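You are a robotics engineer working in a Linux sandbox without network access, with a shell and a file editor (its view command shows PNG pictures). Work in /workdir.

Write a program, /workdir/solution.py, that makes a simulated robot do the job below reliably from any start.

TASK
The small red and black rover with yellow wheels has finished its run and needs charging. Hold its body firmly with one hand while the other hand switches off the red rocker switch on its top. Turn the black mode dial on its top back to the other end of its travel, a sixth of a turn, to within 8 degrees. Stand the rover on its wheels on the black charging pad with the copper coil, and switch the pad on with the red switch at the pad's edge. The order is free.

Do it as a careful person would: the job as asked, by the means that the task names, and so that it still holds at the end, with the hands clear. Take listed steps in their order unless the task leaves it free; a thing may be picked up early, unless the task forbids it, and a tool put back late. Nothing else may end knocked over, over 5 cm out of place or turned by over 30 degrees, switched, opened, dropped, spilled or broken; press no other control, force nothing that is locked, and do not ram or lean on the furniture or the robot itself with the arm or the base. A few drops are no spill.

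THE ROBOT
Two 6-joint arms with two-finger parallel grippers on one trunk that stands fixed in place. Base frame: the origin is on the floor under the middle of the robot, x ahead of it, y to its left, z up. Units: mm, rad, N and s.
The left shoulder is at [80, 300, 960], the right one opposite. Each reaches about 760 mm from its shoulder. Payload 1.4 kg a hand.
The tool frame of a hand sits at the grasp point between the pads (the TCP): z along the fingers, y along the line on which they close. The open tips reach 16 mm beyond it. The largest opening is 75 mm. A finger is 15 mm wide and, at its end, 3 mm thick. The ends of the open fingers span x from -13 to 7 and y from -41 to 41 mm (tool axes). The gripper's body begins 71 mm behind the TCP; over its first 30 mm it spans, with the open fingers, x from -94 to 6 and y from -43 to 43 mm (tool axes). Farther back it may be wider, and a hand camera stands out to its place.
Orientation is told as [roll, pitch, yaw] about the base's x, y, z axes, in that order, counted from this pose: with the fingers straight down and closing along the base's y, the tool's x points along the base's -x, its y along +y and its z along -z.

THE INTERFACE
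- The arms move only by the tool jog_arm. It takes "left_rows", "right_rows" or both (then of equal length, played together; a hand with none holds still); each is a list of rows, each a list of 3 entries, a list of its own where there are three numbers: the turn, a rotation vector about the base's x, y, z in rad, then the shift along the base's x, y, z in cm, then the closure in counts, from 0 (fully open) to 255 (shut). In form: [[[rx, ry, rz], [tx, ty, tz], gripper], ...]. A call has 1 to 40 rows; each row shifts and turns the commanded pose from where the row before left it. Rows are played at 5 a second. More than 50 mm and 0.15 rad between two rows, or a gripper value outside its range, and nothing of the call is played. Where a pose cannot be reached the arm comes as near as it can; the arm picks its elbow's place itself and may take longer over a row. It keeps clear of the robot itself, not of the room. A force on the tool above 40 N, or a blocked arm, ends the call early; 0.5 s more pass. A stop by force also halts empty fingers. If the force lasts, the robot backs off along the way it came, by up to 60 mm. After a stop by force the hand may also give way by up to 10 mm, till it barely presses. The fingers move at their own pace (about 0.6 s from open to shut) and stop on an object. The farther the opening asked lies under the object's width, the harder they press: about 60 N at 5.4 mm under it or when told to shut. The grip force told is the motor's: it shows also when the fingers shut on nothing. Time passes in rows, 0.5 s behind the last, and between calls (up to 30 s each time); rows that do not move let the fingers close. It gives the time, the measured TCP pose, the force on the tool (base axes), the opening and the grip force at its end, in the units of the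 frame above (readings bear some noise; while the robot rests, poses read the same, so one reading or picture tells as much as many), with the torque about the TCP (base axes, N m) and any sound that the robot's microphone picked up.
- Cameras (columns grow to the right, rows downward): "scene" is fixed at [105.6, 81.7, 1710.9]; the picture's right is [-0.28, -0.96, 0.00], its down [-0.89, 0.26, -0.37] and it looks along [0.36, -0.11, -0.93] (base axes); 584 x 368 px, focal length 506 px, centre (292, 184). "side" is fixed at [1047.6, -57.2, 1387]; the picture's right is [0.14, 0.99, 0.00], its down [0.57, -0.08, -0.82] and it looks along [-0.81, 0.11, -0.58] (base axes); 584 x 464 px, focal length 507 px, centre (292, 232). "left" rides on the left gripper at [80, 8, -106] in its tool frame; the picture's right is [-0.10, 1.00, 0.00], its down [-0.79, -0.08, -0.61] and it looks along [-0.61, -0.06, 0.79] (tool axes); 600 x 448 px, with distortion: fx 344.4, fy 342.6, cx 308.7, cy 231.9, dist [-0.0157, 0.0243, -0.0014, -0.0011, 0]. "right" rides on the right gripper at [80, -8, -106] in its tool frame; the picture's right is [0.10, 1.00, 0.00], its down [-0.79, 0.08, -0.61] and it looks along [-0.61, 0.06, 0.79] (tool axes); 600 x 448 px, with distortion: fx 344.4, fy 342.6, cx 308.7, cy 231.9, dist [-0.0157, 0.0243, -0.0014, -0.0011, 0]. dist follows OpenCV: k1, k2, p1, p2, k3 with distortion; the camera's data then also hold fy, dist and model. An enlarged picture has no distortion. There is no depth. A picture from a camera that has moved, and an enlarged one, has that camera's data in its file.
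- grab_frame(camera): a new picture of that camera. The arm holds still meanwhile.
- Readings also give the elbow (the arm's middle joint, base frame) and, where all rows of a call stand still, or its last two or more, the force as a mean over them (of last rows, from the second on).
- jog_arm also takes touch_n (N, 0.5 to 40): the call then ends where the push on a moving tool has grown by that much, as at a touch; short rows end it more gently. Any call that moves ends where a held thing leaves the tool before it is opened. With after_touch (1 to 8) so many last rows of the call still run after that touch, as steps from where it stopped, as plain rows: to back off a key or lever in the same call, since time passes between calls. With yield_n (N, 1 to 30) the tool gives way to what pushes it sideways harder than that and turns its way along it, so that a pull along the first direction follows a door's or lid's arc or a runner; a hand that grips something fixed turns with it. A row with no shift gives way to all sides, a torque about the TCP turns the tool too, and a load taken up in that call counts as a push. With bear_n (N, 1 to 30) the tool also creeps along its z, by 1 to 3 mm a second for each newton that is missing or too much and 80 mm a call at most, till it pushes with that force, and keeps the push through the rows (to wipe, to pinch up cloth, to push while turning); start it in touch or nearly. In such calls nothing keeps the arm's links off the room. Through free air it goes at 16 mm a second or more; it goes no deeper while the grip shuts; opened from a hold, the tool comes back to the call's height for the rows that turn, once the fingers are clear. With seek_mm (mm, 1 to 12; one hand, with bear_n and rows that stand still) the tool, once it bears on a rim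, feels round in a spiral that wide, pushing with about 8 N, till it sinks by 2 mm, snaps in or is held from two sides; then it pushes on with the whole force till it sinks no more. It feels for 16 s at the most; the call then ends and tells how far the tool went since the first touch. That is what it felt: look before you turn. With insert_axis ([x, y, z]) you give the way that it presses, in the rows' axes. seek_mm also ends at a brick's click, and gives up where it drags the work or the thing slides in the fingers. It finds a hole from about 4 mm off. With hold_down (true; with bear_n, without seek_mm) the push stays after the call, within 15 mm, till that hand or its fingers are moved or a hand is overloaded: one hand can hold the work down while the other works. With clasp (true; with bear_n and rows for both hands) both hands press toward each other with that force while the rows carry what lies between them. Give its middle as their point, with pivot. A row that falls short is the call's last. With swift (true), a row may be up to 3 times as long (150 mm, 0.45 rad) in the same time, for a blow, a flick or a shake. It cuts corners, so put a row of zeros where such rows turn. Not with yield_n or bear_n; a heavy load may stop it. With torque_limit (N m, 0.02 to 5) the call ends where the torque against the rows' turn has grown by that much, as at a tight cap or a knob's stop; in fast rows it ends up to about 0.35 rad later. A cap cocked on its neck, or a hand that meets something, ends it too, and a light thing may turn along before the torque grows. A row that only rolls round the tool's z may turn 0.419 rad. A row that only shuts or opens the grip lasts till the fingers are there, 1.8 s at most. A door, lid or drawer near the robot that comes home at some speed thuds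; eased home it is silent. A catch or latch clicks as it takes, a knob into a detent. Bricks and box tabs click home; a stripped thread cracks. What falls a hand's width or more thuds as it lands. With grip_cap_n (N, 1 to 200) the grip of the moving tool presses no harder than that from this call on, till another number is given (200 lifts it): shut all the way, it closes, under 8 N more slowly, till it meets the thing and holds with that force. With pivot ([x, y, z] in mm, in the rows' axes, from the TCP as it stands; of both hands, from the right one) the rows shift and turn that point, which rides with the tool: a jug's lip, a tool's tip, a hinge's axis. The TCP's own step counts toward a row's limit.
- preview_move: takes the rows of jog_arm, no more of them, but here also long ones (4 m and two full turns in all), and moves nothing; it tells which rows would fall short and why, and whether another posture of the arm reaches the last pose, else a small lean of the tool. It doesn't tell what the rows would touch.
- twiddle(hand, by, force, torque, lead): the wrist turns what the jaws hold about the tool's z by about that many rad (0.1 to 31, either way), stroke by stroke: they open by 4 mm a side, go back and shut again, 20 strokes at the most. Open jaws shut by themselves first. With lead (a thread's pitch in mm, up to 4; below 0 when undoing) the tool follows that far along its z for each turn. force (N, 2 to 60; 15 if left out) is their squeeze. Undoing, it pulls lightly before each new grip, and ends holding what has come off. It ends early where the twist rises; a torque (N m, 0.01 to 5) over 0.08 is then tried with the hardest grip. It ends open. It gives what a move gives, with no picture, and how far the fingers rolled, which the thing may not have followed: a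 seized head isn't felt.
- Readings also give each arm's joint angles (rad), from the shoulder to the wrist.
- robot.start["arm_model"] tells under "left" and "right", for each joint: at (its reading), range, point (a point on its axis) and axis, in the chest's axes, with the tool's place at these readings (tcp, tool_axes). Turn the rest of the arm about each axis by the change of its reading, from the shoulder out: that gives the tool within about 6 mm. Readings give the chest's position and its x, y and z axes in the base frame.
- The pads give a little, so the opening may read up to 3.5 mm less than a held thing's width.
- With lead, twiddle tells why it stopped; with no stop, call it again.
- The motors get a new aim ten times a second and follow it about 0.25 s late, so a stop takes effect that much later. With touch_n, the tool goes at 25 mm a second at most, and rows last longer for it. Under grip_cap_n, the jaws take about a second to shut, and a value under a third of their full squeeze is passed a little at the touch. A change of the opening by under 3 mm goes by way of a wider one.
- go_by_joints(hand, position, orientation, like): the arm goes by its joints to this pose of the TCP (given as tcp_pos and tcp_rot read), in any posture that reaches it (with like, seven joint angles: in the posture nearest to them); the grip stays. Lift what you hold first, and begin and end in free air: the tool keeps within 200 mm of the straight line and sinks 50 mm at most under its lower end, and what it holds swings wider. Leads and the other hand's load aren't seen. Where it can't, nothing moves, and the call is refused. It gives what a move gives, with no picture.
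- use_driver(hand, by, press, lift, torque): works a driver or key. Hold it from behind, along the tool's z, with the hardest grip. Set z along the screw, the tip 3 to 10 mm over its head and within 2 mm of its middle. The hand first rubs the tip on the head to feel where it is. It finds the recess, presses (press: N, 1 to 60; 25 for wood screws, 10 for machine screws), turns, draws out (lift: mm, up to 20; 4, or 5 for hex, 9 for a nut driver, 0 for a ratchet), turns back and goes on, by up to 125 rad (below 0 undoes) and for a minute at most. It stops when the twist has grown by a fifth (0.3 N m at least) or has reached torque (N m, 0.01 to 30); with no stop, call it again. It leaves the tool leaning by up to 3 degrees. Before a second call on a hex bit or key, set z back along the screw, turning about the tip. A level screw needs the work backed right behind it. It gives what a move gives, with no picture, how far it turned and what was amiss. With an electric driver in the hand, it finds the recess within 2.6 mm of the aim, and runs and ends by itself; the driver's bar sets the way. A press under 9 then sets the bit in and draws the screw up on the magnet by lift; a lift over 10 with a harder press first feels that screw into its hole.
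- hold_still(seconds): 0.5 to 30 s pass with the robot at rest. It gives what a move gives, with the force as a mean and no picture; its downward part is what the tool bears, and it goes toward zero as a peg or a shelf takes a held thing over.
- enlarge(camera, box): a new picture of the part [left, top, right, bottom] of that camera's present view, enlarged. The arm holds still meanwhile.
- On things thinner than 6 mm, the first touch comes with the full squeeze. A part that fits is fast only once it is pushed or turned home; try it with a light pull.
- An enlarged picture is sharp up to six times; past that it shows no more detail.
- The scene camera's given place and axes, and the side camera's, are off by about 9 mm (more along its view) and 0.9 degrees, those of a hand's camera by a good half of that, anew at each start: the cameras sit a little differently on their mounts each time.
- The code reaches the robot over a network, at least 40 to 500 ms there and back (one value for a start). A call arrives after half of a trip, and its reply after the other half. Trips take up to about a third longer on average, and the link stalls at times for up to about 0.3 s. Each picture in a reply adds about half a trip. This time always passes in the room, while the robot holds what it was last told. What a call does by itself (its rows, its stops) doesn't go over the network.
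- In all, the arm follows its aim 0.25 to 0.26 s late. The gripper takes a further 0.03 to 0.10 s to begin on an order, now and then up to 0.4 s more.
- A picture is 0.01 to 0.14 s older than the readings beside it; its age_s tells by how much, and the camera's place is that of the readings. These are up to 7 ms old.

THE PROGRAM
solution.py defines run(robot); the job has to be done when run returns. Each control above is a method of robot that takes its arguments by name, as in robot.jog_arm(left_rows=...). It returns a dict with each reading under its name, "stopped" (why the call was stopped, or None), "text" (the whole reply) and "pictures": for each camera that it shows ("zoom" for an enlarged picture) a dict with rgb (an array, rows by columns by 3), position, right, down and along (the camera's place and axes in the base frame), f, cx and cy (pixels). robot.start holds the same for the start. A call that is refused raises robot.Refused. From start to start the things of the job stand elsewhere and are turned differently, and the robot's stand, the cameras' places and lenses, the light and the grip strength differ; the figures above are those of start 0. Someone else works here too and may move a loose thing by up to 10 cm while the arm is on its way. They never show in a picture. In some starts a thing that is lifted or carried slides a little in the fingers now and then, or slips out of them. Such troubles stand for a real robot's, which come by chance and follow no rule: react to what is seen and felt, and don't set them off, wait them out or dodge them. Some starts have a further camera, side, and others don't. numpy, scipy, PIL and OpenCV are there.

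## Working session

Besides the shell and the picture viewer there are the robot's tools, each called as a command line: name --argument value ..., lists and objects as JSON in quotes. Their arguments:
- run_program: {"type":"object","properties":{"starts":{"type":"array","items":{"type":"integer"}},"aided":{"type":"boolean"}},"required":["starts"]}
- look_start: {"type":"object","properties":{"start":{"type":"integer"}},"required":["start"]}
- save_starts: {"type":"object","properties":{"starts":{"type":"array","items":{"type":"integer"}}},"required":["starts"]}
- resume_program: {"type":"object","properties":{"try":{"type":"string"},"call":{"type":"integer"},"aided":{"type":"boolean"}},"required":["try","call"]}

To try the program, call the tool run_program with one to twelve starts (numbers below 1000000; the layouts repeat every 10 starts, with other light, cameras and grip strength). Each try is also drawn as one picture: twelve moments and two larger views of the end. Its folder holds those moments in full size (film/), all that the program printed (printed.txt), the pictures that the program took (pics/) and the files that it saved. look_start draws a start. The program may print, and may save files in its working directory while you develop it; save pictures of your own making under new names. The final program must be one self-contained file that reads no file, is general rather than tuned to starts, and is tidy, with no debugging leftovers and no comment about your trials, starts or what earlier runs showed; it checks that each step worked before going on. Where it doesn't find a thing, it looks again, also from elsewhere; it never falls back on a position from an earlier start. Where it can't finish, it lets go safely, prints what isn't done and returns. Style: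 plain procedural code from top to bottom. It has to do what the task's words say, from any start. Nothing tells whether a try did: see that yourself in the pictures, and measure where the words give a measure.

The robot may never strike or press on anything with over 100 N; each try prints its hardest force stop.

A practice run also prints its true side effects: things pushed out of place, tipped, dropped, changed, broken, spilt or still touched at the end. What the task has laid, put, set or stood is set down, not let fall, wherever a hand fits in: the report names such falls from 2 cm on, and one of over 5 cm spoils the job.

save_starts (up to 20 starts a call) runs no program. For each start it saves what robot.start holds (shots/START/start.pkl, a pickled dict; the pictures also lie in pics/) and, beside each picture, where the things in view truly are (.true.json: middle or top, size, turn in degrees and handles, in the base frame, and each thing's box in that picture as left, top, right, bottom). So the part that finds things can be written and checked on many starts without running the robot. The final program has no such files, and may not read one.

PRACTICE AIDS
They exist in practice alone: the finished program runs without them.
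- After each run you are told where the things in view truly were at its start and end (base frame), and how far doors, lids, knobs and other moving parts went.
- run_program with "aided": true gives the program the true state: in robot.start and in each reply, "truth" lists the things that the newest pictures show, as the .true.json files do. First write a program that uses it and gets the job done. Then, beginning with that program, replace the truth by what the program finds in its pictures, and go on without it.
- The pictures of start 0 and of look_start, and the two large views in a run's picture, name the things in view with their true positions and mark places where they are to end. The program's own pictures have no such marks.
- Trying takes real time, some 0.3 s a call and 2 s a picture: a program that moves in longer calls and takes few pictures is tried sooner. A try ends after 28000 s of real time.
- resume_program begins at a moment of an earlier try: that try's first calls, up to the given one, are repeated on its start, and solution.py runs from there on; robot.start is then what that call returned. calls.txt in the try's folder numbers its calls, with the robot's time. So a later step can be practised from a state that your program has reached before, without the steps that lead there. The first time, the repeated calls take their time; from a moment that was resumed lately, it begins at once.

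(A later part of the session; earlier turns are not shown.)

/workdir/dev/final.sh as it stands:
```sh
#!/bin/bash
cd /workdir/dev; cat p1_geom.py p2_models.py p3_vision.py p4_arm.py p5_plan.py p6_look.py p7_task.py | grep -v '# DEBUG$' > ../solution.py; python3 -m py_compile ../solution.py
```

```bash
cd /workdir/dev; ./final.sh; cd ..; grep -nE "DEBUG|log\(|spy\(|draw\(|keep\(|open\(|pickle|truth|trial" solution.py; sed -n '/the steps of the job/,$p' solution.py | sed -n '/^def work_controls/,$p'; sed -n 1,25p solution.py; md5sum solution.py
```

```text
304:    warm, yellow = np.log(red / green), np.log(green / blue)
353:    light = cv2.GaussianBlur(np.log(view["image"].mean(2) + 20), (0, 0), 1.5)
996:def withdraw(robot, hand, target, pace, **changes):
1057:            withdraw(robot, hand, pose, 8)
1070:        withdraw(robot, hand, nudged(hand["pose"], (0, 0, 10)), 3)
1071:        withdraw(robot, hand, nudged(over, (0, 0, 40)), 10)
1104:        withdraw(robot, hand, nudged(hand["pose"], 40 * rover[:3, 2]), 8)
1170:        withdraw(robot, left, rover @ inside, 4, gape=FULL_OPENING)
1171:        withdraw(robot, left, rover @ behind, 8)
1172:        withdraw(robot, left, rover @ above, 8)
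def work_controls(robot, hands, world, todo, notes):
    """Switches the held rover off and turns its dial back, with the right hand."""
    left, right = hands
    try:
        local = look_over(robot, right, world, "rover", DECK)
        if SWITCH_OFF in todo:
            local = set_rocker(robot, right, local, "rover", False, left)
            todo.remove(SWITCH_OFF)
        set_dial(robot, right, local, notes)
        todo.remove(TURN_DIAL)
    finally:
        park(robot, right, world)


def hold_and_set(robot, hands, world, todo, notes):
    """Takes the rover's body with the left hand, wheels it into its berth with the caster lifted,
    and holds it there while the right hand works its switch and its dial."""
    left = hands[0]
    travel(robot, left, world, world["rover"] @ plan_pinch(left, world)[0])
    local = look(robot, left, world, "rover")
    check_unmoved(left, world, local)
    above, behind, inside, holding = plan_pinch(left, local)
    go(robot, left, [nudged(local["rover"] @ behind, (0, 0, 25))], 10, 3)
    rover, move = look_again(robot, left, local, "rover")["rover"], wheeling(world)
    try:
        go(robot, left, [rover @ behind], 6)
        enter(robot, left, rover @ inside, 2)
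        glide(robot, left, [rover @ holding], 4, gape=BODY + 2, push=upward(1.5))
        check_hold(robot, left)
        level = frame(rover[:3, 3], world["rover"][:3, :3])
        rover, world["rover"] = level @ move @ inv(level) @ rover, world["rover"] @ move
        haul(robot, left, [rover @ holding])
        if TURN_DIAL in todo:
            held = dict(world, rover=world["rover"] @ TIPPED, holder=inv(TIPPED) @ holding)
            work_controls(robot, hands, held, todo, notes)
    finally:
        set_gape(robot, left, max(left["gape"], BODY + 3), 2)
        withdraw(robot, left, rover @ inside, 4, gape=FULL_OPENING)
        withdraw(robot, left, rover @ behind, 8)
        withdraw(robot, left, rover @ above, 8)


def in_berth(world):
    offset = inv(world["pad"] @ BERTH) @ world["rover"]
    return np.linalg.norm(offset[:2, 3]) < 22 and abs(yaw_of(offset)) < 20


def in_lane(world):
    """Whether the rover stands so that it can be wheeled into its berth."""
    offset = inv(world["pad"] @ BERTH) @ world["rover"]
    return abs((offset @ wheeling(world))[0, 3]) < 16 and -40 < offset[1, 3] < 100 and abs(yaw_of(offset)) < 15


def run(robot):
    hands = [new_hand(robot, side) for side in ("left", "right")]
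    world, notes, todo = {}, {}, {STAND_ON_PAD, SWITCH_OFF, TURN_DIAL, SWITCH_ON}
    for number in range(ROUNDS + 1):
        try:
            for hand in hands:
                if "eye" not in hand:
                    park(robot, hand, world)
                    calibrate(robot, hand)
                park(robot, hand, world)
            todo.add(STAND_ON_PAD)
            survey(robot, hands, world)
            if in_berth(world):
                todo.remove(STAND_ON_PAD)
            if not todo or number == ROUNDS:
                break
            if SWITCH_ON in todo and STAND_ON_PAD not in todo:
                local = look_over(robot, hands[1], world, "pad", PAD_SWITCH)
                set_rocker(robot, hands[1], local, "pad", True)
                todo.remove(SWITCH_ON)
            elif in_lane(world):
                hold_and_set(robot, hands, world, todo, notes)
            else:
                lead_rover(robot, hands, world)
        except (Trouble, robot.Refused) as trouble:
            print(f"A step failed: {trouble}.")
    if todo:
        print("Not done: " + ", ".join(sorted(todo)) + ".")
    else:
        print("The rover is off, its dial is back, and it stands on the pad, which is on.")
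"""Parks the rover on its charging pad, switches it off, turns its dial back and switches the pad on.

The rover and the pad are found by fitting the outlines of their models to the pictures: first in
an overview, then with the camera of the hand that is about to touch them. One hand rolls the rover
up to the pad by a wheel. The left hand grips its body, wheels it over the coil and holds it, while
the right hand works its switch and its dial. The switches are checked by their lamps, the dial by
its bar, and the rover's place by a new overview after every step.
"""
import itertools

import cv2
import numpy as np
from scipy.sparse.csgraph import dijkstra
from scipy.spatial import ConvexHull
from scipy.spatial.transform import Rotation


class Trouble(Exception):
    """A step did not work."""


# ---------------------------------------------------------------- frames (mm, 4 x 4 matrices)


def frame(position=(0, 0, 0), axes=None):
9a6dce04905ece60100fda50b132b51a  solution.py
```

run_program --starts '[206,207,208,209,210]'

```text
start 206: the program ran to its end; ended at 261 s after 139 calls; force stops 0; side effects: none; picture: runs/030_start206/film.png
truly, at the start (base frame, mm): rover middle [686.0, 111.0, 807.0], turned -6.0 degrees; rover power switch middle [649.0, 80.0, 836.0], turned to 12.0 degrees (shut -12.0, open 12.0); rover mode dial middle [691.0, 156.0, 844.0], turned to 60.0 degrees (shut 0.0, open 60.0); charging pad plate top [530.0, -150.0, 783.0], turned 0.0 degrees; charging pad power switch middle [380.0, -131.0, 812.0], turned to -12.0 degrees (shut -12.0, open 12.0); marker cone middle [645.0, 400.0, 824.0], turned 51.0 degrees; rover right wheel middle [615.0, 89.0, 812.0], turned to 0.0 degrees (shut 0.0, open 360.0);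 rover go button middle [706.0, 63.0, 838.0], slid to -0.0 (shut 0.0, open 3.0); rover left wheel middle [750.0, 74.0, 812.0], turned to 0.0 degrees (shut 0.0, open 360.0)
truly, at the end (base frame, mm): rover middle [523.0, -146.0, 810.0], turned 3.0 degrees; rover power switch middle [491.0, -182.0, 839.0], turned to -12.0 degrees (shut -12.0, open 12.0); rover mode dial middle [520.0, -100.0, 847.0], turned to 0.0 degrees (shut 0.0, open 60.0); charging pad plate top [530.0, -150.0, 783.0], turned 0.0 degrees; charging pad power switch middle [380.0, -129.0, 812.0], turned to 12.0 degrees (shut -12.0, open 12.0); marker cone middle [645.0, 400.0, 824.0], turned 51.0 degrees; rover right wheel middle [456.0, -178.0, 815.0], turned to 125.0 degrees (shut 0.0, open 360.0); rover go button middle [550.0, -189.0, 841.0], slid to -0.0 (shut 0.0, open 3.0)
truly, parts that move: rover power switch turns from -12 (shut) to 12 (open) degrees: 12 at the start, -12 to 12 on the way, -12 at the end; rover mode dial turns from 0 (shut) to 60 (open) degrees: 60 at the start, -0 to 60 on the way, 0 at the end; charging pad power switch turns from -12 (shut) to 12 (open) degrees: -12 at the start, -12 to 12 on the way, 12 at the end; rover right wheel turns from 0 (shut) to 360 (open) degrees: 0 at the start, 0 to 126.2 on the way, 125 at the end; rover go button slides from 0 (shut) to 3 (open) mm: -0 at the start, -0 to -0 on the way, -0 at the end; rover left wheel turns from 0 (shut) to 360 (open) degrees: 0 at the start, 0 to 197.6 on the way, 197.6 at the end
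The rover is off, its dial is back, and it stands on the pad, which is on.

start 207: the program ran to its end; ended at 193 s after 103 calls; force stops 0; side effects: none; picture: runs/030_start207/film.png
truly, at the start (base frame, mm): rover middle [542.0, 221.0, 807.0], turned -18.0 degrees; rover power switch middle [500.0, 198.0, 836.0], turned to 12.0 degrees (shut -12.0, open 12.0); rover mode dial middle [556.0, 264.0, 844.0], turned to 60.0 degrees (shut 0.0, open 60.0); charging pad plate top [530.0, -150.0, 783.0], turned 0.0 degrees; charging pad power switch middle [380.0, -131.0, 812.0], turned to -12.0 degrees (shut -12.0, open 12.0); rover right wheel middle [468.0, 213.0, 812.0], turned to 0.0 degrees (shut 0.0, open 360.0); rover go button middle [552.0, 171.0, 838.0], slid to -0.0 (shut 0.0, open 3.0); marker cone middle [510.0, 462.0, 824.0], turned 51.0 degrees; rover left wheel middle [598.0, 172.0, 812.0], turned to 0.0 degrees (shut 0.0, open 360.0)
truly, at the end (base frame, mm): rover middle [529.0, -150.0, 810.0], turned 4.0 degrees; rover power switch middle [498.0, -187.0, 839.0], turned to -12.0 degrees (shut -12.0, open 12.0); rover mode dial middle [525.0, -104.0, 847.0], turned to 0.0 degrees (shut 0.0, open 60.0); charging pad plate top [530.0, -150.0, 783.0], turned 0.0 degrees; charging pad power switch middle [380.0, -129.0, 812.0], turned to 12.0 degrees (shut -12.0, open 12.0); marker cone middle [510.0, 462.0, 824.0], turned 51.0 degrees; rover right wheel middle [463.0, -184.0, 815.0], turned to 39.6 degrees (shut 0.0, open 360.0)
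truly, parts that move: rover power switch turns from -12 (shut) to 12 (open) degrees: 12 at the start, -12 to 12 on the way, -12 at the end; rover mode dial turns from 0 (shut) to 60 (open) degrees: 60 at the start, -0 to 60 on the way, 0 at the end; charging pad power switch turns from -12 (shut) to 12 (open) degrees: -12 at the start, -12 to 12 on the way, 12 at the end; rover right wheel turns from 0 (shut) to 360 (open) degrees: 0 at the start, -0.4 to 41.1 on the way, 39.6 at the end; rover go button slides from 0 (shut) to 3 (open) mm: -0 at the start, -0 to -0 on the way, -0 at the end; rover left wheel turns from 0 (shut) to 360 (open) degrees: 0 at the start, 0 to 513.6 on the way, 513.6 at the end
The rover is off, its dial is back, and it stands on the pad, which is on.

start 208: the program ran to its end; ended at 215 s after 104 calls; force stops 0; side effects: none; picture: runs/030_start208/film.png
truly, at the start (base frame, mm): rover middle [538.0, 49.0, 807.0], turned -2.0 degrees; rover power switch middle [504.0, 16.0, 836.0], turned to 12.0 degrees (shut -12.0, open 12.0); rover mode dial middle [539.0, 95.0, 844.0], turned to 60.0 degrees (shut 0.0, open 60.0); charging pad plate top [580.0, -150.0, 783.0], turned 0.0 degrees; charging pad power switch middle [430.0, -131.0, 812.0], turned to -12.0 degrees (shut -12.0, open 12.0); marker cone middle [486.0, 400.0, 824.0], turned 51.0 degrees; rover right wheel middle [469.0, 22.0, 812.0], turned to 0.0 degrees (shut 0.0, open 360.0); rover go button middle [562.0, 4.0, 838.0], slid to -0.0 (shut 0.0, open 3.0); rover left wheel middle [605.0, 18.0, 812.0], turned to 0.0 degrees (shut 0.0, open 360.0)
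truly, at the end (base frame, mm): rover middle [575.0, -148.0, 810.0], turned 3.0 degrees; rover power switch middle [544.0, -185.0, 839.0], turned to -12.0 degrees (shut -12.0, open 12.0); rover mode dial middle [572.0, -103.0, 847.0], turned to 0.0 degrees (shut 0.0, open 60.0); charging pad plate top [580.0, -150.0, 783.0], turned 0.0 degrees; charging pad power switch middle [430.0, -129.0, 812.0], turned to 12.0 degrees (shut -12.0, open 12.0); marker cone middle [486.0, 400.0, 824.0], turned 51.0 degrees
truly, parts that move: rover power switch turns from -12 (shut) to 12 (open) degrees: 12 at the start, -12 to 12 on the way, -12 at the end; rover mode dial turns from 0 (shut) to 60 (open) degrees: 60 at the start, -0 to 60 on the way, 0 at the end; charging pad power switch turns from -12 (shut) to 12 (open) degrees: -12 at the start, -12 to 12 on the way, 12 at the end; rover right wheel turns from 0 (shut) to 360 (open) degrees: 0 at the start, 0 to 96.3 on the way, 95.3 at the end; rover go button slides from 0 (shut) to 3 (open) mm: -0 at the start, -0 to -0 on the way, -0 at the end; rover left wheel turns from 0 (shut) to 360 (open) degrees: 0 at the start, 0 to 155.3 on the way, 155.3 at the end
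The rover is off, its dial is back, and it stands on the pad, which is on.

start 209: the program ran to its end; ended at 255 s after 110 calls; force stops 0; side effects: none; picture: runs/030_start209/film.png
truly, at the start (base frame, mm): rover middle [545.0, 142.0, 807.0], turned 44.0 degrees; rover power switch middle [545.0, 94.0, 836.0], turned to 12.0 degrees (shut -12.0, open 12.0); rover mode dial middle [514.0, 174.0, 844.0], turned to 60.0 degrees (shut 0.0, open 60.0); charging pad plate top [530.0, -150.0, 783.0], turned 0.0 degrees; charging pad power switch middle [380.0, -131.0, 812.0], turned to -12.0 degrees (shut -12.0, open 12.0); marker cone middle [448.0, 400.0, 824.0], turned 51.0 degrees; rover left wheel middle [615.0, 167.0, 812.0], turned to 0.0 degrees (shut 0.0, open 360.0); rover go button middle [594.0, 127.0, 838.0], slid to -0.0 (shut 0.0, open 3.0); rover right wheel middle [517.0, 73.0, 812.0], turned to 0.0 degrees (shut 0.0, open 360.0)
truly, at the end (base frame, mm): rover middle [545.0, -147.0, 810.0], turned 3.0 degrees; rover power switch middle [514.0, -184.0, 839.0], turned to -12.0 degrees (shut -12.0, open 12.0); rover mode dial middle [543.0, -102.0, 847.0], turned to 0.0 degrees (shut 0.0, open 60.0); charging pad plate top [530.0, -150.0, 783.0], turned 0.0 degrees; charging pad power switch middle [380.0, -129.0, 812.0], turned to 12.0 degrees (shut -12.0, open 12.0); marker cone middle [448.0, 400.0, 824.0], turned 51.0 degrees; rover right wheel middle [479.0, -180.0, 815.0], turned to 32.7 degrees (shut 0.0, open 360.0)
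truly, parts that move: rover power switch turns from -12 (shut) to 12 (open) degrees: 12 at the start, -12 to 12 on the way, -12 at the end; rover mode dial turns from 0 (shut) to 60 (open) degrees: 60 at the start, -0 to 60 on the way, 0 at the end; charging pad power switch turns from -12 (shut) to 12 (open) degrees: -12 at the start, -12 to 12 on the way, 12 at the end; rover left wheel turns from 0 (shut) to 360 (open) degrees: 0 at the start, 0 to 436.4 on the way, 436.4 at the end; rover go button slides from 0 (shut) to 3 (open) mm: -0 at the start, -0 to -0 on the way, -0 at the end; rover right wheel turns from 0 (shut) to 360 (open) degrees: 0 at the start, 0 to 34 on the way, 32.7 at the end
A step failed: the rover may have been moved.
The rover is off, its dial is back, and it stands on the pad, which is on.

start 210: the program ran to its end; ended at 215 s after 109 calls; force stops 0; side effects: none; picture: runs/030_start210/film.png
truly, at the start (base frame, mm): rover middle [476.0, 116.0, 807.0], turned 30.0 degrees; rover power switch middle [465.0, 70.0, 836.0], turned to 12.0 degrees (shut -12.0, open 12.0); rover mode dial middle [453.0, 155.0, 844.0], turned to 60.0 degrees (shut 0.0, open 60.0); charging pad plate top [530.0, -100.0, 783.0], turned 0.0 degrees; charging pad power switch middle [380.0, -81.0, 812.0], turned to -12.0 degrees (shut -12.0, open 12.0); marker cone middle [392.0, 450.0, 824.0], turned 51.0 degrees; rover left wheel middle [550.0, 124.0, 812.0], turned to 0.0 degrees (shut 0.0, open 360.0); rover go button middle [520.0, 90.0, 838.0], slid to -0.0 (shut 0.0, open 3.0); rover right wheel middle [432.0, 56.0, 812.0], turned to 0.0 degrees (shut 0.0, open 360.0)
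truly, at the end (base frame, mm): rover middle [528.0, -90.0, 810.0], turned 3.0 degrees; rover power switch middle [497.0, -127.0, 839.0], turned to -12.0 degrees (shut -12.0, open 12.0); rover mode dial middle [526.0, -45.0, 847.0], turned to 0.0 degrees (shut 0.0, open 60.0); charging pad plate top [530.0, -100.0, 783.0], turned 0.0 degrees; charging pad power switch middle [380.0, -79.0, 812.0], turned to 12.0 degrees (shut -12.0, open 12.0); marker cone middle [392.0, 450.0, 824.0], turned 51.0 degrees
truly, parts that move: rover power switch turns from -12 (shut) to 12 (open) degrees: 12 at the start, -12 to 12 on the way, -12 at the end; rover mode dial turns from 0 (shut) to 60 (open) degrees: 60 at the start, -0 to 60 on the way, 0 at the end; charging pad power switch turns from -12 (shut) to 12 (open) degrees: -12 at the start, -12 to 12 on the way, 12 at the end; rover left wheel turns from 0 (shut) to 360 (open) degrees: 0 at the start, 0 to 329.9 on the way, 329.9 at the end; rover go button slides from 0 (shut) to 3 (open) mm: -0 at the start, -0 to -0 on the way, -0 at the end; rover right wheel turns from 0 (shut) to 360 (open) degrees: 0 at the start, 0 to 106.7 on the way, 105.9 at the end
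The rover is off, its dial is back, and it stands on the pad, which is on.
```

```bash
md5sum /workdir/solution.py
```

```text
9a6dce04905ece60100fda50b132b51a  /workdir/solution.py
```

run_program --starts '[211,212,213,214,215]'

```text
start 211: the program ran to its end; ended at 194 s after 113 calls; force stops 0; side effects: none; picture: runs/031_start211/film.png
truly, at the start (base frame, mm): rover middle [535.0, 281.0, 807.0], turned 8.0 degrees; rover power switch middle [507.0, 242.0, 836.0], turned to 12.0 degrees (shut -12.0, open 12.0); rover mode dial middle [529.0, 326.0, 844.0], turned to 60.0 degrees (shut 0.0, open 60.0); charging pad plate top [530.0, -100.0, 783.0], turned 0.0 degrees; charging pad power switch middle [380.0, -81.0, 812.0], turned to -12.0 degrees (shut -12.0, open 12.0); rover right wheel middle [472.0, 242.0, 812.0], turned to 0.0 degrees (shut 0.0, open 360.0); rover go button middle [566.0, 240.0, 838.0], slid to -0.0 (shut 0.0, open 3.0); rover left wheel middle [606.0, 260.0, 812.0], turned to 0.0 degrees (shut 0.0, open 360.0); marker cone middle [510.0, 516.0, 824.0], turned 51.0 degrees
truly, at the end (base frame, mm): rover middle [530.0, -96.0, 810.0], turned 1.0 degrees; rover power switch middle [498.0, -132.0, 839.0], turned to -12.0 degrees (shut -12.0, open 12.0); rover mode dial middle [530.0, -51.0, 847.0], turned to 0.0 degrees (shut 0.0, open 60.0); charging pad plate top [530.0, -100.0, 783.0], turned 0.0 degrees; charging pad power switch middle [380.0, -79.0, 812.0], turned to 12.0 degrees (shut -12.0, open 12.0); marker cone middle [510.0, 516.0, 824.0], turned 51.0 degrees
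truly, parts that move: rover power switch turns from -12 (shut) to 12 (open) degrees: 12 at the start, -12 to 12 on the way, -12 at the end; rover mode dial turns from 0 (shut) to 60 (open) degrees: 60 at the start, -0 to 60 on the way, 0 at the end; charging pad power switch turns from -12 (shut) to 12 (open) degrees: -12 at the start, -12 to 12 on the way, 12 at the end; rover right wheel turns from 0 (shut) to 360 (open) degrees: 0 at the start, 0 to 35.9 on the way, 34.5 at the end; rover go button slides from 0 (shut) to 3 (open) mm: -0 at the start, -0 to -0 on the way, -0 at the end; rover left wheel turns from 0 (shut) to 360 (open) degrees: 0 at the start, 0 to 471.1 on the way, 471.1 at the end
The rover is off, its dial is back, and it stands on the pad, which is on.

start 212: the program ran to its end; ended at 272 s after 142 calls; force stops 0; side effects: none; picture: runs/031_start212/film.png
truly, at the start (base frame, mm): rover middle [515.0, 190.0, 807.0], turned 12.0 degrees; rover power switch middle [490.0, 149.0, 836.0], turned to 12.0 degrees (shut -12.0, open 12.0); rover mode dial middle [505.0, 234.0, 844.0], turned to 60.0 degrees (shut 0.0, open 60.0); charging pad plate top [580.0, -100.0, 783.0], turned 0.0 degrees; charging pad power switch middle [430.0, -81.0, 812.0], turned to -12.0 degrees (shut -12.0, open 12.0); marker cone middle [449.0, 450.0, 824.0], turned 51.0 degrees; rover right wheel middle [455.0, 146.0, 812.0], turned to 0.0 degrees (shut 0.0, open 360.0); rover go button middle [549.0, 151.0, 838.0], slid to -0.0 (shut 0.0, open 3.0); rover left wheel middle [588.0, 175.0, 812.0], turned to 0.0 degrees (shut 0.0, open 360.0)
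truly, at the end (base frame, mm): rover middle [572.0, -98.0, 810.0], turned 3.0 degrees; rover power switch middle [541.0, -135.0, 839.0], turned to -12.0 degrees (shut -12.0, open 12.0); rover mode dial middle [569.0, -53.0, 847.0], turned to 0.0 degrees (shut 0.0, open 60.0); charging pad plate top [580.0, -100.0, 783.0], turned 0.0 degrees; charging pad power switch middle [430.0, -79.0, 812.0], turned to 12.0 degrees (shut -12.0, open 12.0); marker cone middle [449.0, 450.0, 824.0], turned 51.0 degrees
truly, parts that move: rover power switch turns from -12 (shut) to 12 (open) degrees: 12 at the start, -12 to 12 on the way, -12 at the end; rover mode dial turns from 0 (shut) to 60 (open) degrees: 60 at the start, -0 to 60 on the way, 0 at the end; charging pad power switch turns from -12 (shut) to 12 (open) degrees: -12 at the start, -12 to 12 on the way, 12 at the end; rover right wheel turns from 0 (shut) to 360 (open) degrees: 0 at the start, -0.5 to 11 on the way, 9.2 at the end; rover go button slides from 0 (shut) to 3 (open) mm: -0 at the start, -0 to -0 on the way, -0 at the end; rover left wheel turns from 0 (shut) to 360 (open) degrees: 0 at the start, 0 to 307.4 on the way, 306.9 at the end
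The rover is off, its dial is back, and it stands on the pad, which is on.

start 213: the program ran to its end; ended at 215 s after 107 calls; force stops 0; side effects: none; picture: runs/031_start213/film.png
truly, at the start (base frame, mm): rover middle [588.0, 44.0, 807.0], turned 2.0 degrees; rover power switch middle [556.0, 9.0, 836.0], turned to 12.0 degrees (shut -12.0, open 12.0); rover mode dial middle [586.0, 90.0, 844.0], turned to 60.0 degrees (shut 0.0, open 60.0); charging pad plate top [530.0, -200.0, 783.0], turned 0.0 degrees; charging pad power switch middle [380.0, -181.0, 812.0], turned to -12.0 degrees (shut -12.0, open 12.0); marker cone middle [510.0, 292.0, 824.0], turned 51.0 degrees; rover right wheel middle [521.0, 13.0, 812.0], turned to 0.0 degrees (shut 0.0, open 360.0); rover go button middle [615.0, 1.0, 838.0], slid to -0.0 (shut 0.0, open 3.0); rover left wheel middle [657.0, 17.0, 812.0], turned to 0.0 degrees (shut 0.0, open 360.0)
truly, at the end (base frame, mm): rover middle [533.0, -192.0, 810.0], turned 2.0 degrees; rover power switch middle [501.0, -228.0, 839.0], turned to -12.0 degrees (shut -12.0, open 12.0); rover mode dial middle [531.0, -146.0, 847.0], turned to 0.0 degrees (shut 0.0, open 60.0); charging pad plate top [530.0, -200.0, 783.0], turned 0.0 degrees; charging pad power switch middle [380.0, -179.0, 812.0], turned to 12.0 degrees (shut -12.0, open 12.0); marker cone middle [510.0, 292.0, 824.0], turned 51.0 degrees; rover right wheel middle [466.0, -224.0, 815.0], turned to 97.2 degrees (shut 0.0, open 360.0); rover go button middle [560.0, -235.0, 841.0], slid to -0.0 (shut 0.0, open 3.0)
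truly, parts that move: rover power switch turns from -12 (shut) to 12 (open) degrees: 12 at the start, -12 to 12 on the way, -12 at the end; rover mode dial turns from 0 (shut) to 60 (open) degrees: 60 at the start, -0 to 60 on the way, 0 at the end; charging pad power switch turns from -12 (shut) to 12 (open) degrees: -12 at the start, -12 to 12 on the way, 12 at the end; rover right wheel turns from 0 (shut) to 360 (open) degrees: 0 at the start, -0.3 to 98.7 on the way, 97.2 at the end; rover go button slides from 0 (shut) to 3 (open) mm: -0 at the start, -0 to -0 on the way, -0 at the end; rover left wheel turns from 0 (shut) to 360 (open) degrees: 0 at the start, -0.5 to 249.2 on the way, 249.2 at the end
The rover is off, its dial is back, and it stands on the pad, which is on.

start 214: the program ran to its end; ended at 344 s after 166 calls; force stops 0; side effects: none; picture: runs/031_start214/film.png
truly, at the start (base frame, mm): rover middle [507.0, 74.0, 807.0], turned -20.0 degrees; rover power switch middle [464.0, 53.0, 836.0], turned to 12.0 degrees (shut -12.0, open 12.0); rover mode dial middle [523.0, 116.0, 844.0], turned to 60.0 degrees (shut 0.0, open 60.0); charging pad plate top [580.0, -150.0, 783.0], turned 0.0 degrees; charging pad power switch middle [430.0, -131.0, 812.0], turned to -12.0 degrees (shut -12.0, open 12.0); marker cone middle [510.0, 400.0, 824.0], turned 51.0 degrees; rover right wheel middle [433.0, 69.0, 812.0], turned to 0.0 degrees (shut 0.0, open 360.0); rover go button middle [515.0, 23.0, 838.0], slid to -0.0 (shut 0.0, open 3.0); rover left wheel middle [560.0, 22.0, 812.0], turned to 0.0 degrees (shut 0.0, open 360.0)
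truly, at the end (base frame, mm): rover middle [577.0, -149.0, 810.0], turned 4.0 degrees; rover power switch middle [546.0, -186.0, 839.0], turned to -12.0 degrees (shut -12.0, open 12.0); rover mode dial middle [574.0, -104.0, 847.0], turned to 0.0 degrees (shut 0.0, open 60.0); charging pad plate top [580.0, -150.0, 783.0], turned 0.0 degrees; charging pad power switch middle [430.0, -129.0, 812.0], turned to 12.0 degrees (shut -12.0, open 12.0); marker cone middle [510.0, 400.0, 824.0], turned 51.0 degrees
truly, parts that move: rover power switch turns from -12 (shut) to 12 (open) degrees: 12 at the start, -12 to 12 on the way, -12 at the end; rover mode dial turns from 0 (shut) to 60 (open) degrees: 60 at the start, -0 to 60 on the way, 0 at the end; charging pad power switch turns from -12 (shut) to 12 (open) degrees: -12 at the start, -12 to 12 on the way, 12 at the end; rover right wheel turns from 0 (shut) to 360 (open) degrees: 0 at the start, 0 to 63.2 on the way, 61.9 at the end; rover go button slides from 0 (shut) to 3 (open) mm: -0 at the start, -0 to -0 on the way, -0 at the end; rover left wheel turns from 0 (shut) to 360 (open) degrees: 0 at the start, -6 to 235.3 on the way, 235.3 at the end
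The rover is off, its dial is back, and it stands on the pad, which is on.

start 215: the program ran to its end; ended at 206 s after 113 calls; force stops 0; side effects: none; picture: runs/031_start215/film.png
truly, at the start (base frame, mm): rover middle [603.0, 171.0, 807.0], turned 38.0 degrees; rover power switch middle [598.0, 124.0, 836.0], turned to 12.0 degrees (shut -12.0, open 12.0); rover mode dial middle [575.0, 207.0, 844.0], turned to 60.0 degrees (shut 0.0, open 60.0); charging pad plate top [530.0, -100.0, 783.0], turned 0.0 degrees; charging pad power switch middle [380.0, -81.0, 812.0], turned to -12.0 degrees (shut -12.0, open 12.0); marker cone middle [510.0, 488.0, 824.0], turned 51.0 degrees; rover right wheel middle [568.0, 106.0, 812.0], turned to 0.0 degrees (shut 0.0, open 360.0); rover go button middle [650.0, 151.0, 838.0], slid to -0.0 (shut 0.0, open 3.0); rover left wheel middle [675.0, 189.0, 812.0], turned to 0.0 degrees (shut 0.0, open 360.0)
truly, at the end (base frame, mm): rover middle [523.0, -92.0, 810.0], turned 3.0 degrees; rover power switch middle [492.0, -129.0, 839.0], turned to -12.0 degrees (shut -12.0, open 12.0); rover mode dial middle [520.0, -47.0, 847.0], turned to 0.0 degrees (shut 0.0, open 60.0); charging pad plate top [530.0, -100.0, 783.0], turned 0.0 degrees; charging pad power switch middle [380.0, -79.0, 812.0], turned to 12.0 degrees (shut -12.0, open 12.0); marker cone middle [510.0, 488.0, 824.0], turned 51.0 degrees
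truly, parts that move: rover power switch turns from -12 (shut) to 12 (open) degrees: 12 at the start, -12 to 12 on the way, -12 at the end; rover mode dial turns from 0 (shut) to 60 (open) degrees: 60 at the start, -0 to 60 on the way, 0 at the end; charging pad power switch turns from -12 (shut) to 12 (open) degrees: -12 at the start, -12 to 12 on the way, 12 at the end; rover right wheel turns from 0 (shut) to 360 (open) degrees: 0 at the start, -0.8 to 113.9 on the way, 112.6 at the end; rover go button slides from 0 (shut) to 3 (open) mm: -0 at the start, -0 to -0 on the way, -0 at the end; rover left wheel turns from 0 (shut) to 360 (open) degrees: 0 at the start, 0 to 254.9 on the way, 254.9 at the end
The rover is off, its dial is back, and it stands on the pad, which is on.
```

```bash
cd /workdir && md5sum solution.py && wc -l solution.py && ls runs | tail -12 && ls runs/031_start214
```

```text
9a6dce04905ece60100fda50b132b51a  solution.py
1215 solution.py
029_start104
029_start105
030_start206
030_start207
030_start208
030_start209
030_start210
031_start211
031_start212
031_start213
031_start214
031_start215
calls.txt
film
film.png
pics
printed.txt
solution.py
```

```bash
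cd /workdir && cat solution.py | head -400
```

```text
"""Parks the rover on its charging pad, switches it off, turns its dial back and switches the pad on.

The rover and the pad are found by fitting the outlines of their models to the pictures: first in
an overview, then with the camera of the hand that is about to touch them. One hand rolls the rover
up to the pad by a wheel. The left hand grips its body, wheels it over the coil and holds it, while
the right hand works its switch and its dial. The switches are checked by their lamps, the dial by
its bar, and the rover's place by a new overview after every step.
"""
import itertools

import cv2
import numpy as np
from scipy.sparse.csgraph import dijkstra
from scipy.spatial import ConvexHull
from scipy.spatial.transform import Rotation


class Trouble(Exception):
    """A step did not work."""


# ---------------------------------------------------------------- frames (mm, 4 x 4 matrices)


def frame(position=(0, 0, 0), axes=None):
    result = np.eye(4)
    result[:3, 3] = position
    if axes is not None:
        result[:3, :3] = axes
    return result


def turn(axis, degrees):
    return frame(axes=Rotation.from_euler(axis, degrees, degrees=True).as_matrix())


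def inv(pose):
    return frame(-pose[:3, :3].T @ pose[:3, 3], pose[:3, :3].T)


def place(pose, points):
    return np.asarray(points, float) @ pose[:3, :3].T + pose[:3, 3]


def unit(vector):
    return vector / np.linalg.norm(vector, axis=-1, keepdims=True)


def gap(start, end):
    """The shift and the rotation vector that lead from one pose to another."""
    return end[:3, 3] - start[:3, 3], Rotation.from_matrix(end[:3, :3] @ start[:3, :3].T).as_rotvec()


def nudged(pose, shift, rotation=(0, 0, 0)):
    return frame(pose[:3, 3] + shift, Rotation.from_rotvec(rotation).as_matrix() @ pose[:3, :3])


def yaw_of(pose):
    return np.degrees(np.arctan2(pose[1, 0], pose[0, 0]))


def standing(x, y, z, yaw):
    return frame((x, y, z)) @ turn("z", yaw)


# ---------------------------------------------------------------- what the things look like

BLACK, GREY, WHITE, MAT = (45, 45, 47), (150, 150, 150), (225, 225, 225), (185, 187, 185)
RED, GREEN, YELLOW, COPPER = (185, 35, 35), (50, 165, 75), (205, 165, 30), (150, 95, 55)
SLATE = (62, 63, 67)


def solid(points, colour):
    points = np.array(points, float)
    planes = np.unique(ConvexHull(points).equations.round(5), axis=0)
    return {"points": points, "planes": planes, "colour": colour}


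def block(x, y, z, colour, bevel=0):
    points = []
    for signs in itertools.product((0, 1), repeat=3):
        corner = np.array([x[signs[0]], y[signs[1]], z[signs[2]]], float)
        inward = bevel * (1 - 2 * np.array(signs))
        points += [corner + inward * (1 - np.eye(3)[k]) for k in range(3 if bevel else 1)]
    return solid(points, colour)


def drum(axis, centre, radius, span, colour, sides=20):
    angles = np.arange(sides) * 2 * np.pi / sides
    ring = np.c_[np.cos(angles), np.sin(angles)] * radius + centre
    return solid(np.vstack([np.insert(ring, axis, end, axis=1) for end in span]), colour)


def label(x, y, z, width, height):
    return block((x - width / 2, x + width / 2), (y - height / 2, y + height / 2), (z - 1, z + 0.1), WHITE)


def rocker(pivot, raised):
    """A rocker along y whose end on the side `raised` (+1 or -1) stands up."""
    profile = [(-14.3, 2), (14.3, 2), (-14.6, 6), (12.0, 11.8)]
    return solid([np.add(pivot, (x, raised * y, z)) for x in (-9, 9) for y, z in profile], RED)


# The rover's frame lies on the ground under the middle of its deck: x to its left, y to its rear.
DECK_TOP, BELLY, HALF_WIDTH, HALF_LENGTH, AXLE_Y = 54.0, 20.0, 55.0, 85.0, -35.0
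ROVER_SWITCH, ROVER_LAMP = np.array([-33.0, -40, 54]), np.array([0.0, -75.5, 55])
DIAL, DIAL_RADIUS, DIAL_TOP = np.array([0.0, 40, 54]), 13.0, 72.0
ROVER_PARTS = [
    block((-55, 55), (-85, 85), (43, 54), BLACK, 1),
    block((-55, 55), (-85, 85), (21, 48), RED, 6),
    drum(2, DIAL[:2], DIAL_RADIUS, (54, DIAL_TOP), BLACK),
    drum(2, (25, -50), 11.5, (54, 56), GREY),
    drum(2, (25, -50), 8.7, (56, 61.5), GREEN),
    rocker(ROVER_SWITCH, -1),
    label(25.2, -67.8, 54, 14.6, 7), label(-33, -63.9, 54, 31, 6.6), label(0.3, 14.1, 54, 35, 9),
    label(13.1, 61.4, 54, 12, 6), label(-12.3, 61.4, 54, 16.5, 6),
]
for side in (-1, 1):
    ROVER_PARTS += [
        drum(0, (AXLE_Y, 32), 31.5, (side * 56, side * 78), BLACK, 28),
        drum(0, (AXLE_Y, 32), 23, (side * 78, side * 80), YELLOW),
        drum(1, (side * 13, 34), 8, (-96, -85), GREY, 12),
    ]

# The pad's frame lies on the table under the coil, with the switch box on its -x side.
PAD_TOP, PAD_MIDDLE, PAD_HALF = 3.0, 20.0, 120.0
PAD_SWITCH, PAD_LAMP = np.array([-150.0, 20, 30]), np.array([-150.0, -42, 31])
PAD_PARTS = [
    block((-120, 120), (-120, 120), (0, 3), SLATE),
    block((-180, -120), (-60, 60), (0, 30), SLATE, 4),
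    drum(2, (0, 0), 62.5, (2, 3.1), COPPER, 40),
    drum(2, (0, 0), 29.5, (2, 3.2), SLATE, 24),
    rocker(PAD_SWITCH, 1),
    label(0, -90.3, 3, 88, 15), label(-150, -4, 30, 32, 6.6),
]

# A finger, section by section: distance behind its tip, its -x edge, its inner and its outer face.
TIP = 16.0
FINGER = [(0, -5.8, 0, 2.7), (26.7, -30.7, 1, 7.5), (55, -52.4, 2.1, 19.4), (70, -76, 2.5, 27)]


def fingers(opening, sections, grow=0.0):
    """Both fingers in the tool frame, grown by a margin."""
    return [solid([(x, side * (opening / 2 + y), TIP - back + grow * (back == 0))
                   for back, edge, inner, outer in piece
                   for x in (6 + grow, edge - grow) for y in (inner - grow, outer + grow)], BLACK)
            for side in (-1, 1) for piece in zip(sections, sections[1:])]


def gripper(opening, grow):
    reach = max(opening / 2 + 27, 43) + grow
    body = block((-100 - grow, 6 + grow), (-reach, reach), (-90, -50 + grow), BLACK)
    return fingers(opening, FINGER, grow) + [body]


# ---------------------------------------------------------------- fitting a model to a picture


def as_view(picture):
    """A picture without lens distortion, with its camera's pose."""
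    image, f, cx, cy = picture["rgb"], picture["f"], picture["cx"], picture["cy"]
    if picture.get("dist") is not None:
        lens = np.array([[f, 0, cx], [0, picture.get("fy", f), cy], [0, 0, 1]])
        pinhole = np.array([[f, 0, cx], [0, f, cy], [0, 0, 1]])
        maps = cv2.initUndistortRectifyMap(lens, np.array(picture["dist"], float), None, pinhole,
                                           image.shape[1::-1], cv2.CV_32FC1)
        image = cv2.remap(image, *maps, cv2.INTER_LINEAR, borderMode=cv2.BORDER_REPLICATE)
    axes = Rotation.from_matrix(np.c_[picture["right"], picture["down"], picture["along"]]).as_matrix()
    return {"image": image.astype(np.float32), "f": f, "centre": np.array([cx, cy]) - 0.5,
            "pose": frame(picture["position"], axes), "screens": []}


def to_pixels(view, points):
    local = place(inv(view["pose"]), points)
    return view["f"] * local[..., :2] / np.maximum(local[..., 2:], 1) + view["centre"]


def to_rays(view, pixels):
    flat = (np.asarray(pixels, float) - view["centre"]) / view["f"]
    return np.concatenate([flat, np.ones_like(flat[..., :1])], -1) @ view["pose"][:3, :3].T


def colours_at(image, pixels):
    grid = np.asarray(pixels, np.float32)
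    return cv2.remap(image, grid[..., 0], grid[..., 1], cv2.INTER_LINEAR, borderMode=cv2.BORDER_REPLICATE)


def cast(parts, pose, origin, rays):
    """Which part each ray meets first (-1: none), and how far along the ray."""
    origin, rays = place(inv(pose), origin), rays @ pose[:3, :3]
    first, depth = np.full(len(rays), -1), np.full(len(rays), np.inf)
    for index, part in enumerate(parts):
        slope = rays @ part["planes"][:, :3].T + 1e-12
        along = -(origin @ part["planes"][:, :3].T + part["planes"][:, 3]) / slope
        enter = np.where(slope < 0, along, 0).max(1)
        hit = (enter < np.where(slope > 0, along, np.inf).min(1)) & (enter < depth)
        first[hit], depth[hit] = index, enter[hit]
    return first, depth


def in_sight(view, points):
    """Which points lie in the picture and are not hidden by one of the view's screens."""
    pixels, eye = to_pixels(view, points), view["pose"][:3, 3]
    seen = ((pixels > 3) & (pixels < np.array(view["image"].shape[1::-1]) - 4)).all(1)
    seen &= (points - eye) @ view["pose"][:3, 2] > 10
    for parts, pose in view["screens"]:
        seen[seen] = cast(parts, pose, eye, points[seen] - eye)[1] > 1
    return seen


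def outline(view, parts, pose):
    """Visible points on the parts' outlines: their places, image normals and steps in colour."""
    points, normals, owners = [], [], []
    for index, part in enumerate(parts):
        corners = place(pose, part["points"])
        if place(inv(view["pose"]), corners)[:, 2].min() < 5:
            continue
        pixels = to_pixels(view, corners)
        ring = cv2.convexHull(pixels.astype(np.float32), returnPoints=False)[:, 0]
        a, b = ring, np.roll(ring, -1)
        sides = pixels[b] - pixels[a]
        lengths = np.linalg.norm(sides, axis=1)
        ends = np.cumsum(lengths)
        marks = np.arange(1, ends[-1], max(3, ends[-1] / 260))
        k = np.searchsorted(ends, marks)
        share = (1 - (ends[k] - marks) / lengths[k])[:, None]
        points.append(corners[a[k]] * (1 - share) + corners[b[k]] * share)
        normals.append(unit(sides[k])[:, ::-1] * (1, -1))
        owners.append(np.full(len(k), index))
    if not points:
        return np.zeros((0, 3)), np.zeros((0, 2)), np.zeros((0, 3))
    points, normals, owners = np.vstack(points), np.vstack(normals), np.concatenate(owners)
    seen = in_sight(view, points)
    points, normals, owners = points[seen], normals[seen], owners[seen]
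    pixels, eye = to_pixels(view, points), view["pose"][:3, 3]
    inner = cast(parts, pose, eye, to_rays(view, pixels - 1.5 * normals))[0]
    outer, depth = cast(parts, pose, eye, to_rays(view, pixels + 1.5 * normals))
    palette = np.array([part["colour"] for part in parts] + [MAT], float)
    steps = palette[inner] - palette[outer]
    if "pad" in view:
        behind = cast(PAD_PARTS[:2], view["pad"], eye, to_rays(view, pixels + 1.5 * normals))[0]
        steps[(outer < 0) & (behind >= 0)] += np.subtract(MAT, SLATE)
    own_depth = (points - eye) @ view["pose"][:3, 2]
    keep = (inner == owners) & (np.linalg.norm(steps, axis=1) > 50) & (depth > own_depth * (1 - 12 / view["f"]))
    return points[keep], normals[keep], steps[keep]


HUES = np.array([[0.4, 0.4, 0.4], [1, -1, 0], [0.4, 0.4, -0.8]]).T


def edge_candidates(image, pixels, normals, steps, reach, stride):
    """Along each normal: where the picture's colour steps the way the model's does, and how clearly."""
    offsets = np.arange(-int(reach / stride) - 2, int(reach / stride) + 3) * stride
    line = colours_at(image, pixels[:, None] + offsets[:, None] * normals[:, None])
    found = (line[:, :-2] - line[:, 2:]) @ HUES
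    along = np.einsum("ijk,ik->ij", found, unit(steps @ HUES))
    strength = np.maximum(along, 0) * (along / (np.linalg.norm(found, axis=2) + 1)) ** 4
    before, here, after = strength[:, :-2], strength[:, 1:-1], strength[:, 2:]
    peak = (here >= before) & (here > after)
    where = offsets[2:-2] + stride * np.clip(0.5 * (after - before) / (2 * here - before - after + 1e-6), -0.5, 0.5)
    return where, peak * here ** 2 / (here ** 2 + 25.0 ** 2)


def fit(view, parts, guess, slack, blur_mm=7.0):
    """Refines a pose on the picture's edges. slack: how far (mm, degrees) the guess may be off.

    Gives the pose and the share of the outline that the picture confirms."""
    pose, share = guess, 0.0
    middle = np.mean(parts[0]["points"], axis=0)
    stiffness = np.repeat([1 / slack[0] ** 2, 1 / np.radians(slack[1]) ** 2], 3)
    spread = max(2.0, blur_mm * view["f"] / np.linalg.norm(place(guess, middle) - view["pose"][:3, 3]))
    spreads = np.r_[np.geomspace(spread, 1.5, 2 + int(2 * np.log2(spread / 1.5))), 1.2]
    for spread in spreads:
        points, normals, steps = outline(view, parts, pose)
        if len(points) < 40:
            return guess, 0.0
        stride = max(1.0, spread / 4)
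        image = cv2.GaussianBlur(view["image"], (0, 0), 0.7 * stride)
        pixels, own = to_pixels(view, points), place(inv(pose), points)
        where, clarity = edge_candidates(image, pixels, normals, steps, 3 * spread + 1, stride)
        for _ in range(6):
            points, pivot = place(pose, own), place(pose, middle)
            local = place(inv(view["pose"]), points)
            miss = where - np.sum((to_pixels(view, points) - pixels) * normals, 1)[:, None]
            belief = clarity * np.exp(-0.5 * (miss / spread) ** 2)
            total = belief.sum(1)
            weight = total / (total + 0.15) * 50 / len(points) / spread ** 2
            pull = (belief * miss).sum(1) / (total + 1e-9)
            slope = np.c_[normals, -np.sum(normals * local[:, :2], 1) / local[:, 2]] * view["f"] / local[:, 2:]
            slope = slope @ view["pose"][:3, :3].T
            slope = np.c_[slope, np.cross(points - pivot, slope)]
            back = np.r_[place(guess, middle) - pivot, gap(pose, guess)[1]]
            step = np.linalg.solve(slope.T @ (slope * weight[:, None]) + np.diag(stiffness),
                                   slope.T @ (weight * pull) + stiffness * back)
            pose = nudged(frame(pivot), step[:3], step[3:]) @ frame(-pivot) @ pose
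        share = np.mean((clarity * (np.abs(miss) < 2)).max(1) > 0.3)
    return pose, share


def traits(colours):
    """How red, green, orange and dark each colour is, from 0 to 1."""
    red, green, blue = np.moveaxis(np.asarray(colours, np.float32) + 12, -1, 0)
    rise = lambda value, low, high: np.clip((value - low) / (high - low), 0, 1)
    warm, yellow = np.log(red / green), np.log(green / blue)
    return np.stack([rise(warm, 0.3, 0.8) * rise(warm - 2 * yellow, 0, 0.4),
                     rise(-warm, 0.2, 0.6),
                     rise(warm, 0.12, 0.3) * rise(yellow, 0.1, 0.25),
                     rise(-np.maximum(red, green), -170, -110)], -1).astype(np.float32)


def search(view, parts, guess, level, radius, yaws, cell=3.0):
    """Looks for a standing thing round a guess, by matching its top view at the height `level`.

    Gives the best few poses, each with its score (1: a perfect match)."""
    half = int(max(np.abs(part["points"][:, :2]).max() for part in parts) * 1.15 / cell) + 2
    spots = lambda n: np.stack(np.meshgrid(*[np.arange(-n, n + 1) * cell] * 2), -1)
    plan = spots(half).reshape(-1, 2)
    first = cast(parts, np.eye(4), np.array([0, 0, 1e5]), np.c_[plan, np.full(len(plan), level - 1e5)] / 1e5)[0]
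    looks = traits([part["colour"] for part in parts] + [MAT])[first].reshape(2 * half + 1, -1, 4)
    mask = (first >= 0).reshape(2 * half + 1, -1, 1).astype(np.float32)
    mask[..., 0] *= cv2.dilate(looks[..., 3], np.ones((9, 9), np.uint8)) > 0
    wanted = cv2.GaussianBlur(looks * mask, (0, 0), 1.2)
    sums = wanted.sum((0, 1))
    kernel = wanted * (sums > 5) / (sums + 1e-6)
    around = np.dstack([mask[..., 0]] * 3 + [cv2.dilate(mask, np.ones((9, 9), np.uint8)) - mask[..., 0]])
    kernel -= around / around.sum((0, 1)) * (1, 1, 1, 0.5)
    perfect = (kernel * wanted).sum()

    reach = half + int(radius / cell)
    ground = place(guess, np.dstack([spots(reach), np.full((2 * reach + 1,) * 2, level)]))
    distance = np.linalg.norm(guess[:3, 3] - view["pose"][:3, 3])
    image = cv2.GaussianBlur(view["image"], (0, 0), max(0.3, 0.4 * cell * view["f"] / distance))
    seen = in_sight(view, ground.reshape(-1, 3)).reshape(2 * reach + 1, -1, 1)
    scene = cv2.GaussianBlur(traits(colours_at(image, to_pixels(view, ground))) * seen, (0, 0), 1.2)
    results = []
    for yaw in yaws:
        turned = cv2.warpAffine(kernel, cv2.getRotationMatrix2D((half, half), -float(yaw), 1), kernel.shape[:2])
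        _, score, _, corner = cv2.minMaxLoc(cv2.matchTemplate(scene, turned, cv2.TM_CCORR))
        results.append((score / perfect, guess @ standing(*np.add(corner, half - reach) * cell, 0, yaw)))
    best = []
    for score, pose in sorted(results, key=lambda item: -item[0]):
        if all((np.linalg.norm(gap(pose, other), axis=1) > (20, 0.3)).any() for _, other in best):
            best.append((score, pose))
    return best[:3]


def find_fingers(view, tool, opening):
    """Where the fingers stand in a hand camera's picture, and the share of their outline seen."""
    parts, roots = fingers(opening, FINGER[:3]), fingers(opening, FINGER[2:], 1.5)
    points, normals, _ = outline(dict(view, screens=[(roots, tool)]), parts, tool)
    shifts = np.array(list(itertools.product(np.arange(-16.5, 17, 1.5), repeat=3)))
    pixels = to_pixels(view, points[::3] + shifts[:, None])
    light = cv2.GaussianBlur(np.log(view["image"].mean(2) + 20), (0, 0), 1.5)
    contrast = colours_at(light, pixels + 2.5 * normals[::3]) - colours_at(light, pixels - 2.5 * normals[::3])
    guess = nudged(tool, shifts[np.clip(contrast, -0.5, 0.5).mean(1).argmax()])
    return fit(dict(view, screens=[(roots, guess)]), parts, guess, (3, 0.5), 1.0)


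def brightness(view, pose, points):
    """The picture's brightness at an array of points of a thing. All of them have to be in sight."""
    flat = place(pose, points).reshape(-1, 3)
    if not in_sight(view, flat[::50]).all():
        raise Trouble("the hand's camera does not see the control")
    colours = colours_at(view["image"], to_pixels(view, flat).reshape(len(points), -1, 2))
    return colours.mean(2).reshape(points.shape[:-1])


def nearby(reach, step):
    return np.array([(x, y, 0) for x, y in itertools.product(np.arange(-reach, reach + step / 2, step), repeat=2)])


def lamp_lit(view, pose, lamp):
    """Whether there is a bright disc at a lamp's place."""
    angles = np.arange(32) * np.pi / 16
    rings = np.c_[np.cos(angles), np.sin(angles), 0 * angles] * np.array([1.6, 7.0])[:, None, None]
    inner, outer = np.median(brightness(view, pose, lamp + nearby(3, 1)[:, None, None] + rings), axis=2).T
    return inner.max() > max(145, outer[inner.argmax()] + 40)


def dial_angle(view, rover):
    """Where the bar on the dial points, in degrees anticlockwise from the rover's rear."""
    angles = np.arange(-50.0, 51)
    strips = np.array([[(x, y, DIAL_TOP - DECK_TOP) for y in np.linspace(2.5, 11.5, 32)] for x in (-2.2, 0, 2.2)])
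    points = np.array([place(frame(DIAL) @ turn("z", angle), strips) for angle in angles])
    left, bar, right = np.moveaxis(brightness(view, rover, points + nearby(3, 0.5)[:, None, None, None]), 2, 0)
    contrast = np.sqrt(np.maximum(bar - np.maximum(left, right), 0)).mean(2).max(0) ** 2
    if contrast.max() < 15:
        raise Trouble("the bar on the dial cannot be made out")
    return np.average(angles, weights=np.maximum(contrast - 0.85 * contrast.max(), 0))


def find_cones(view, pad):
    """The places of the orange cones in the arena, in the pad's frame."""
    cell = 4.0
    xs, ys = np.meshgrid(np.arange(-170, 450, cell), np.arange(PAD_HALF + 30, 900, cell))
    points = place(pad, np.dstack([xs, ys, np.full(xs.shape, 12)]))
    red, green, blue = np.moveaxis(colours_at(view["image"], to_pixels(view, points)) + 12, -1, 0)
    orange = (red > 1.45 * green) & (green > 1.3 * blue) & in_sight(view, points.reshape(-1, 3)).reshape(xs.shape)
    density = cv2.GaussianBlur(orange.astype(np.float32), (0, 0), 28 / cell)
    peaks = (density > 0.15) & (density == cv2.dilate(density, np.ones((31, 31), np.uint8)))
```

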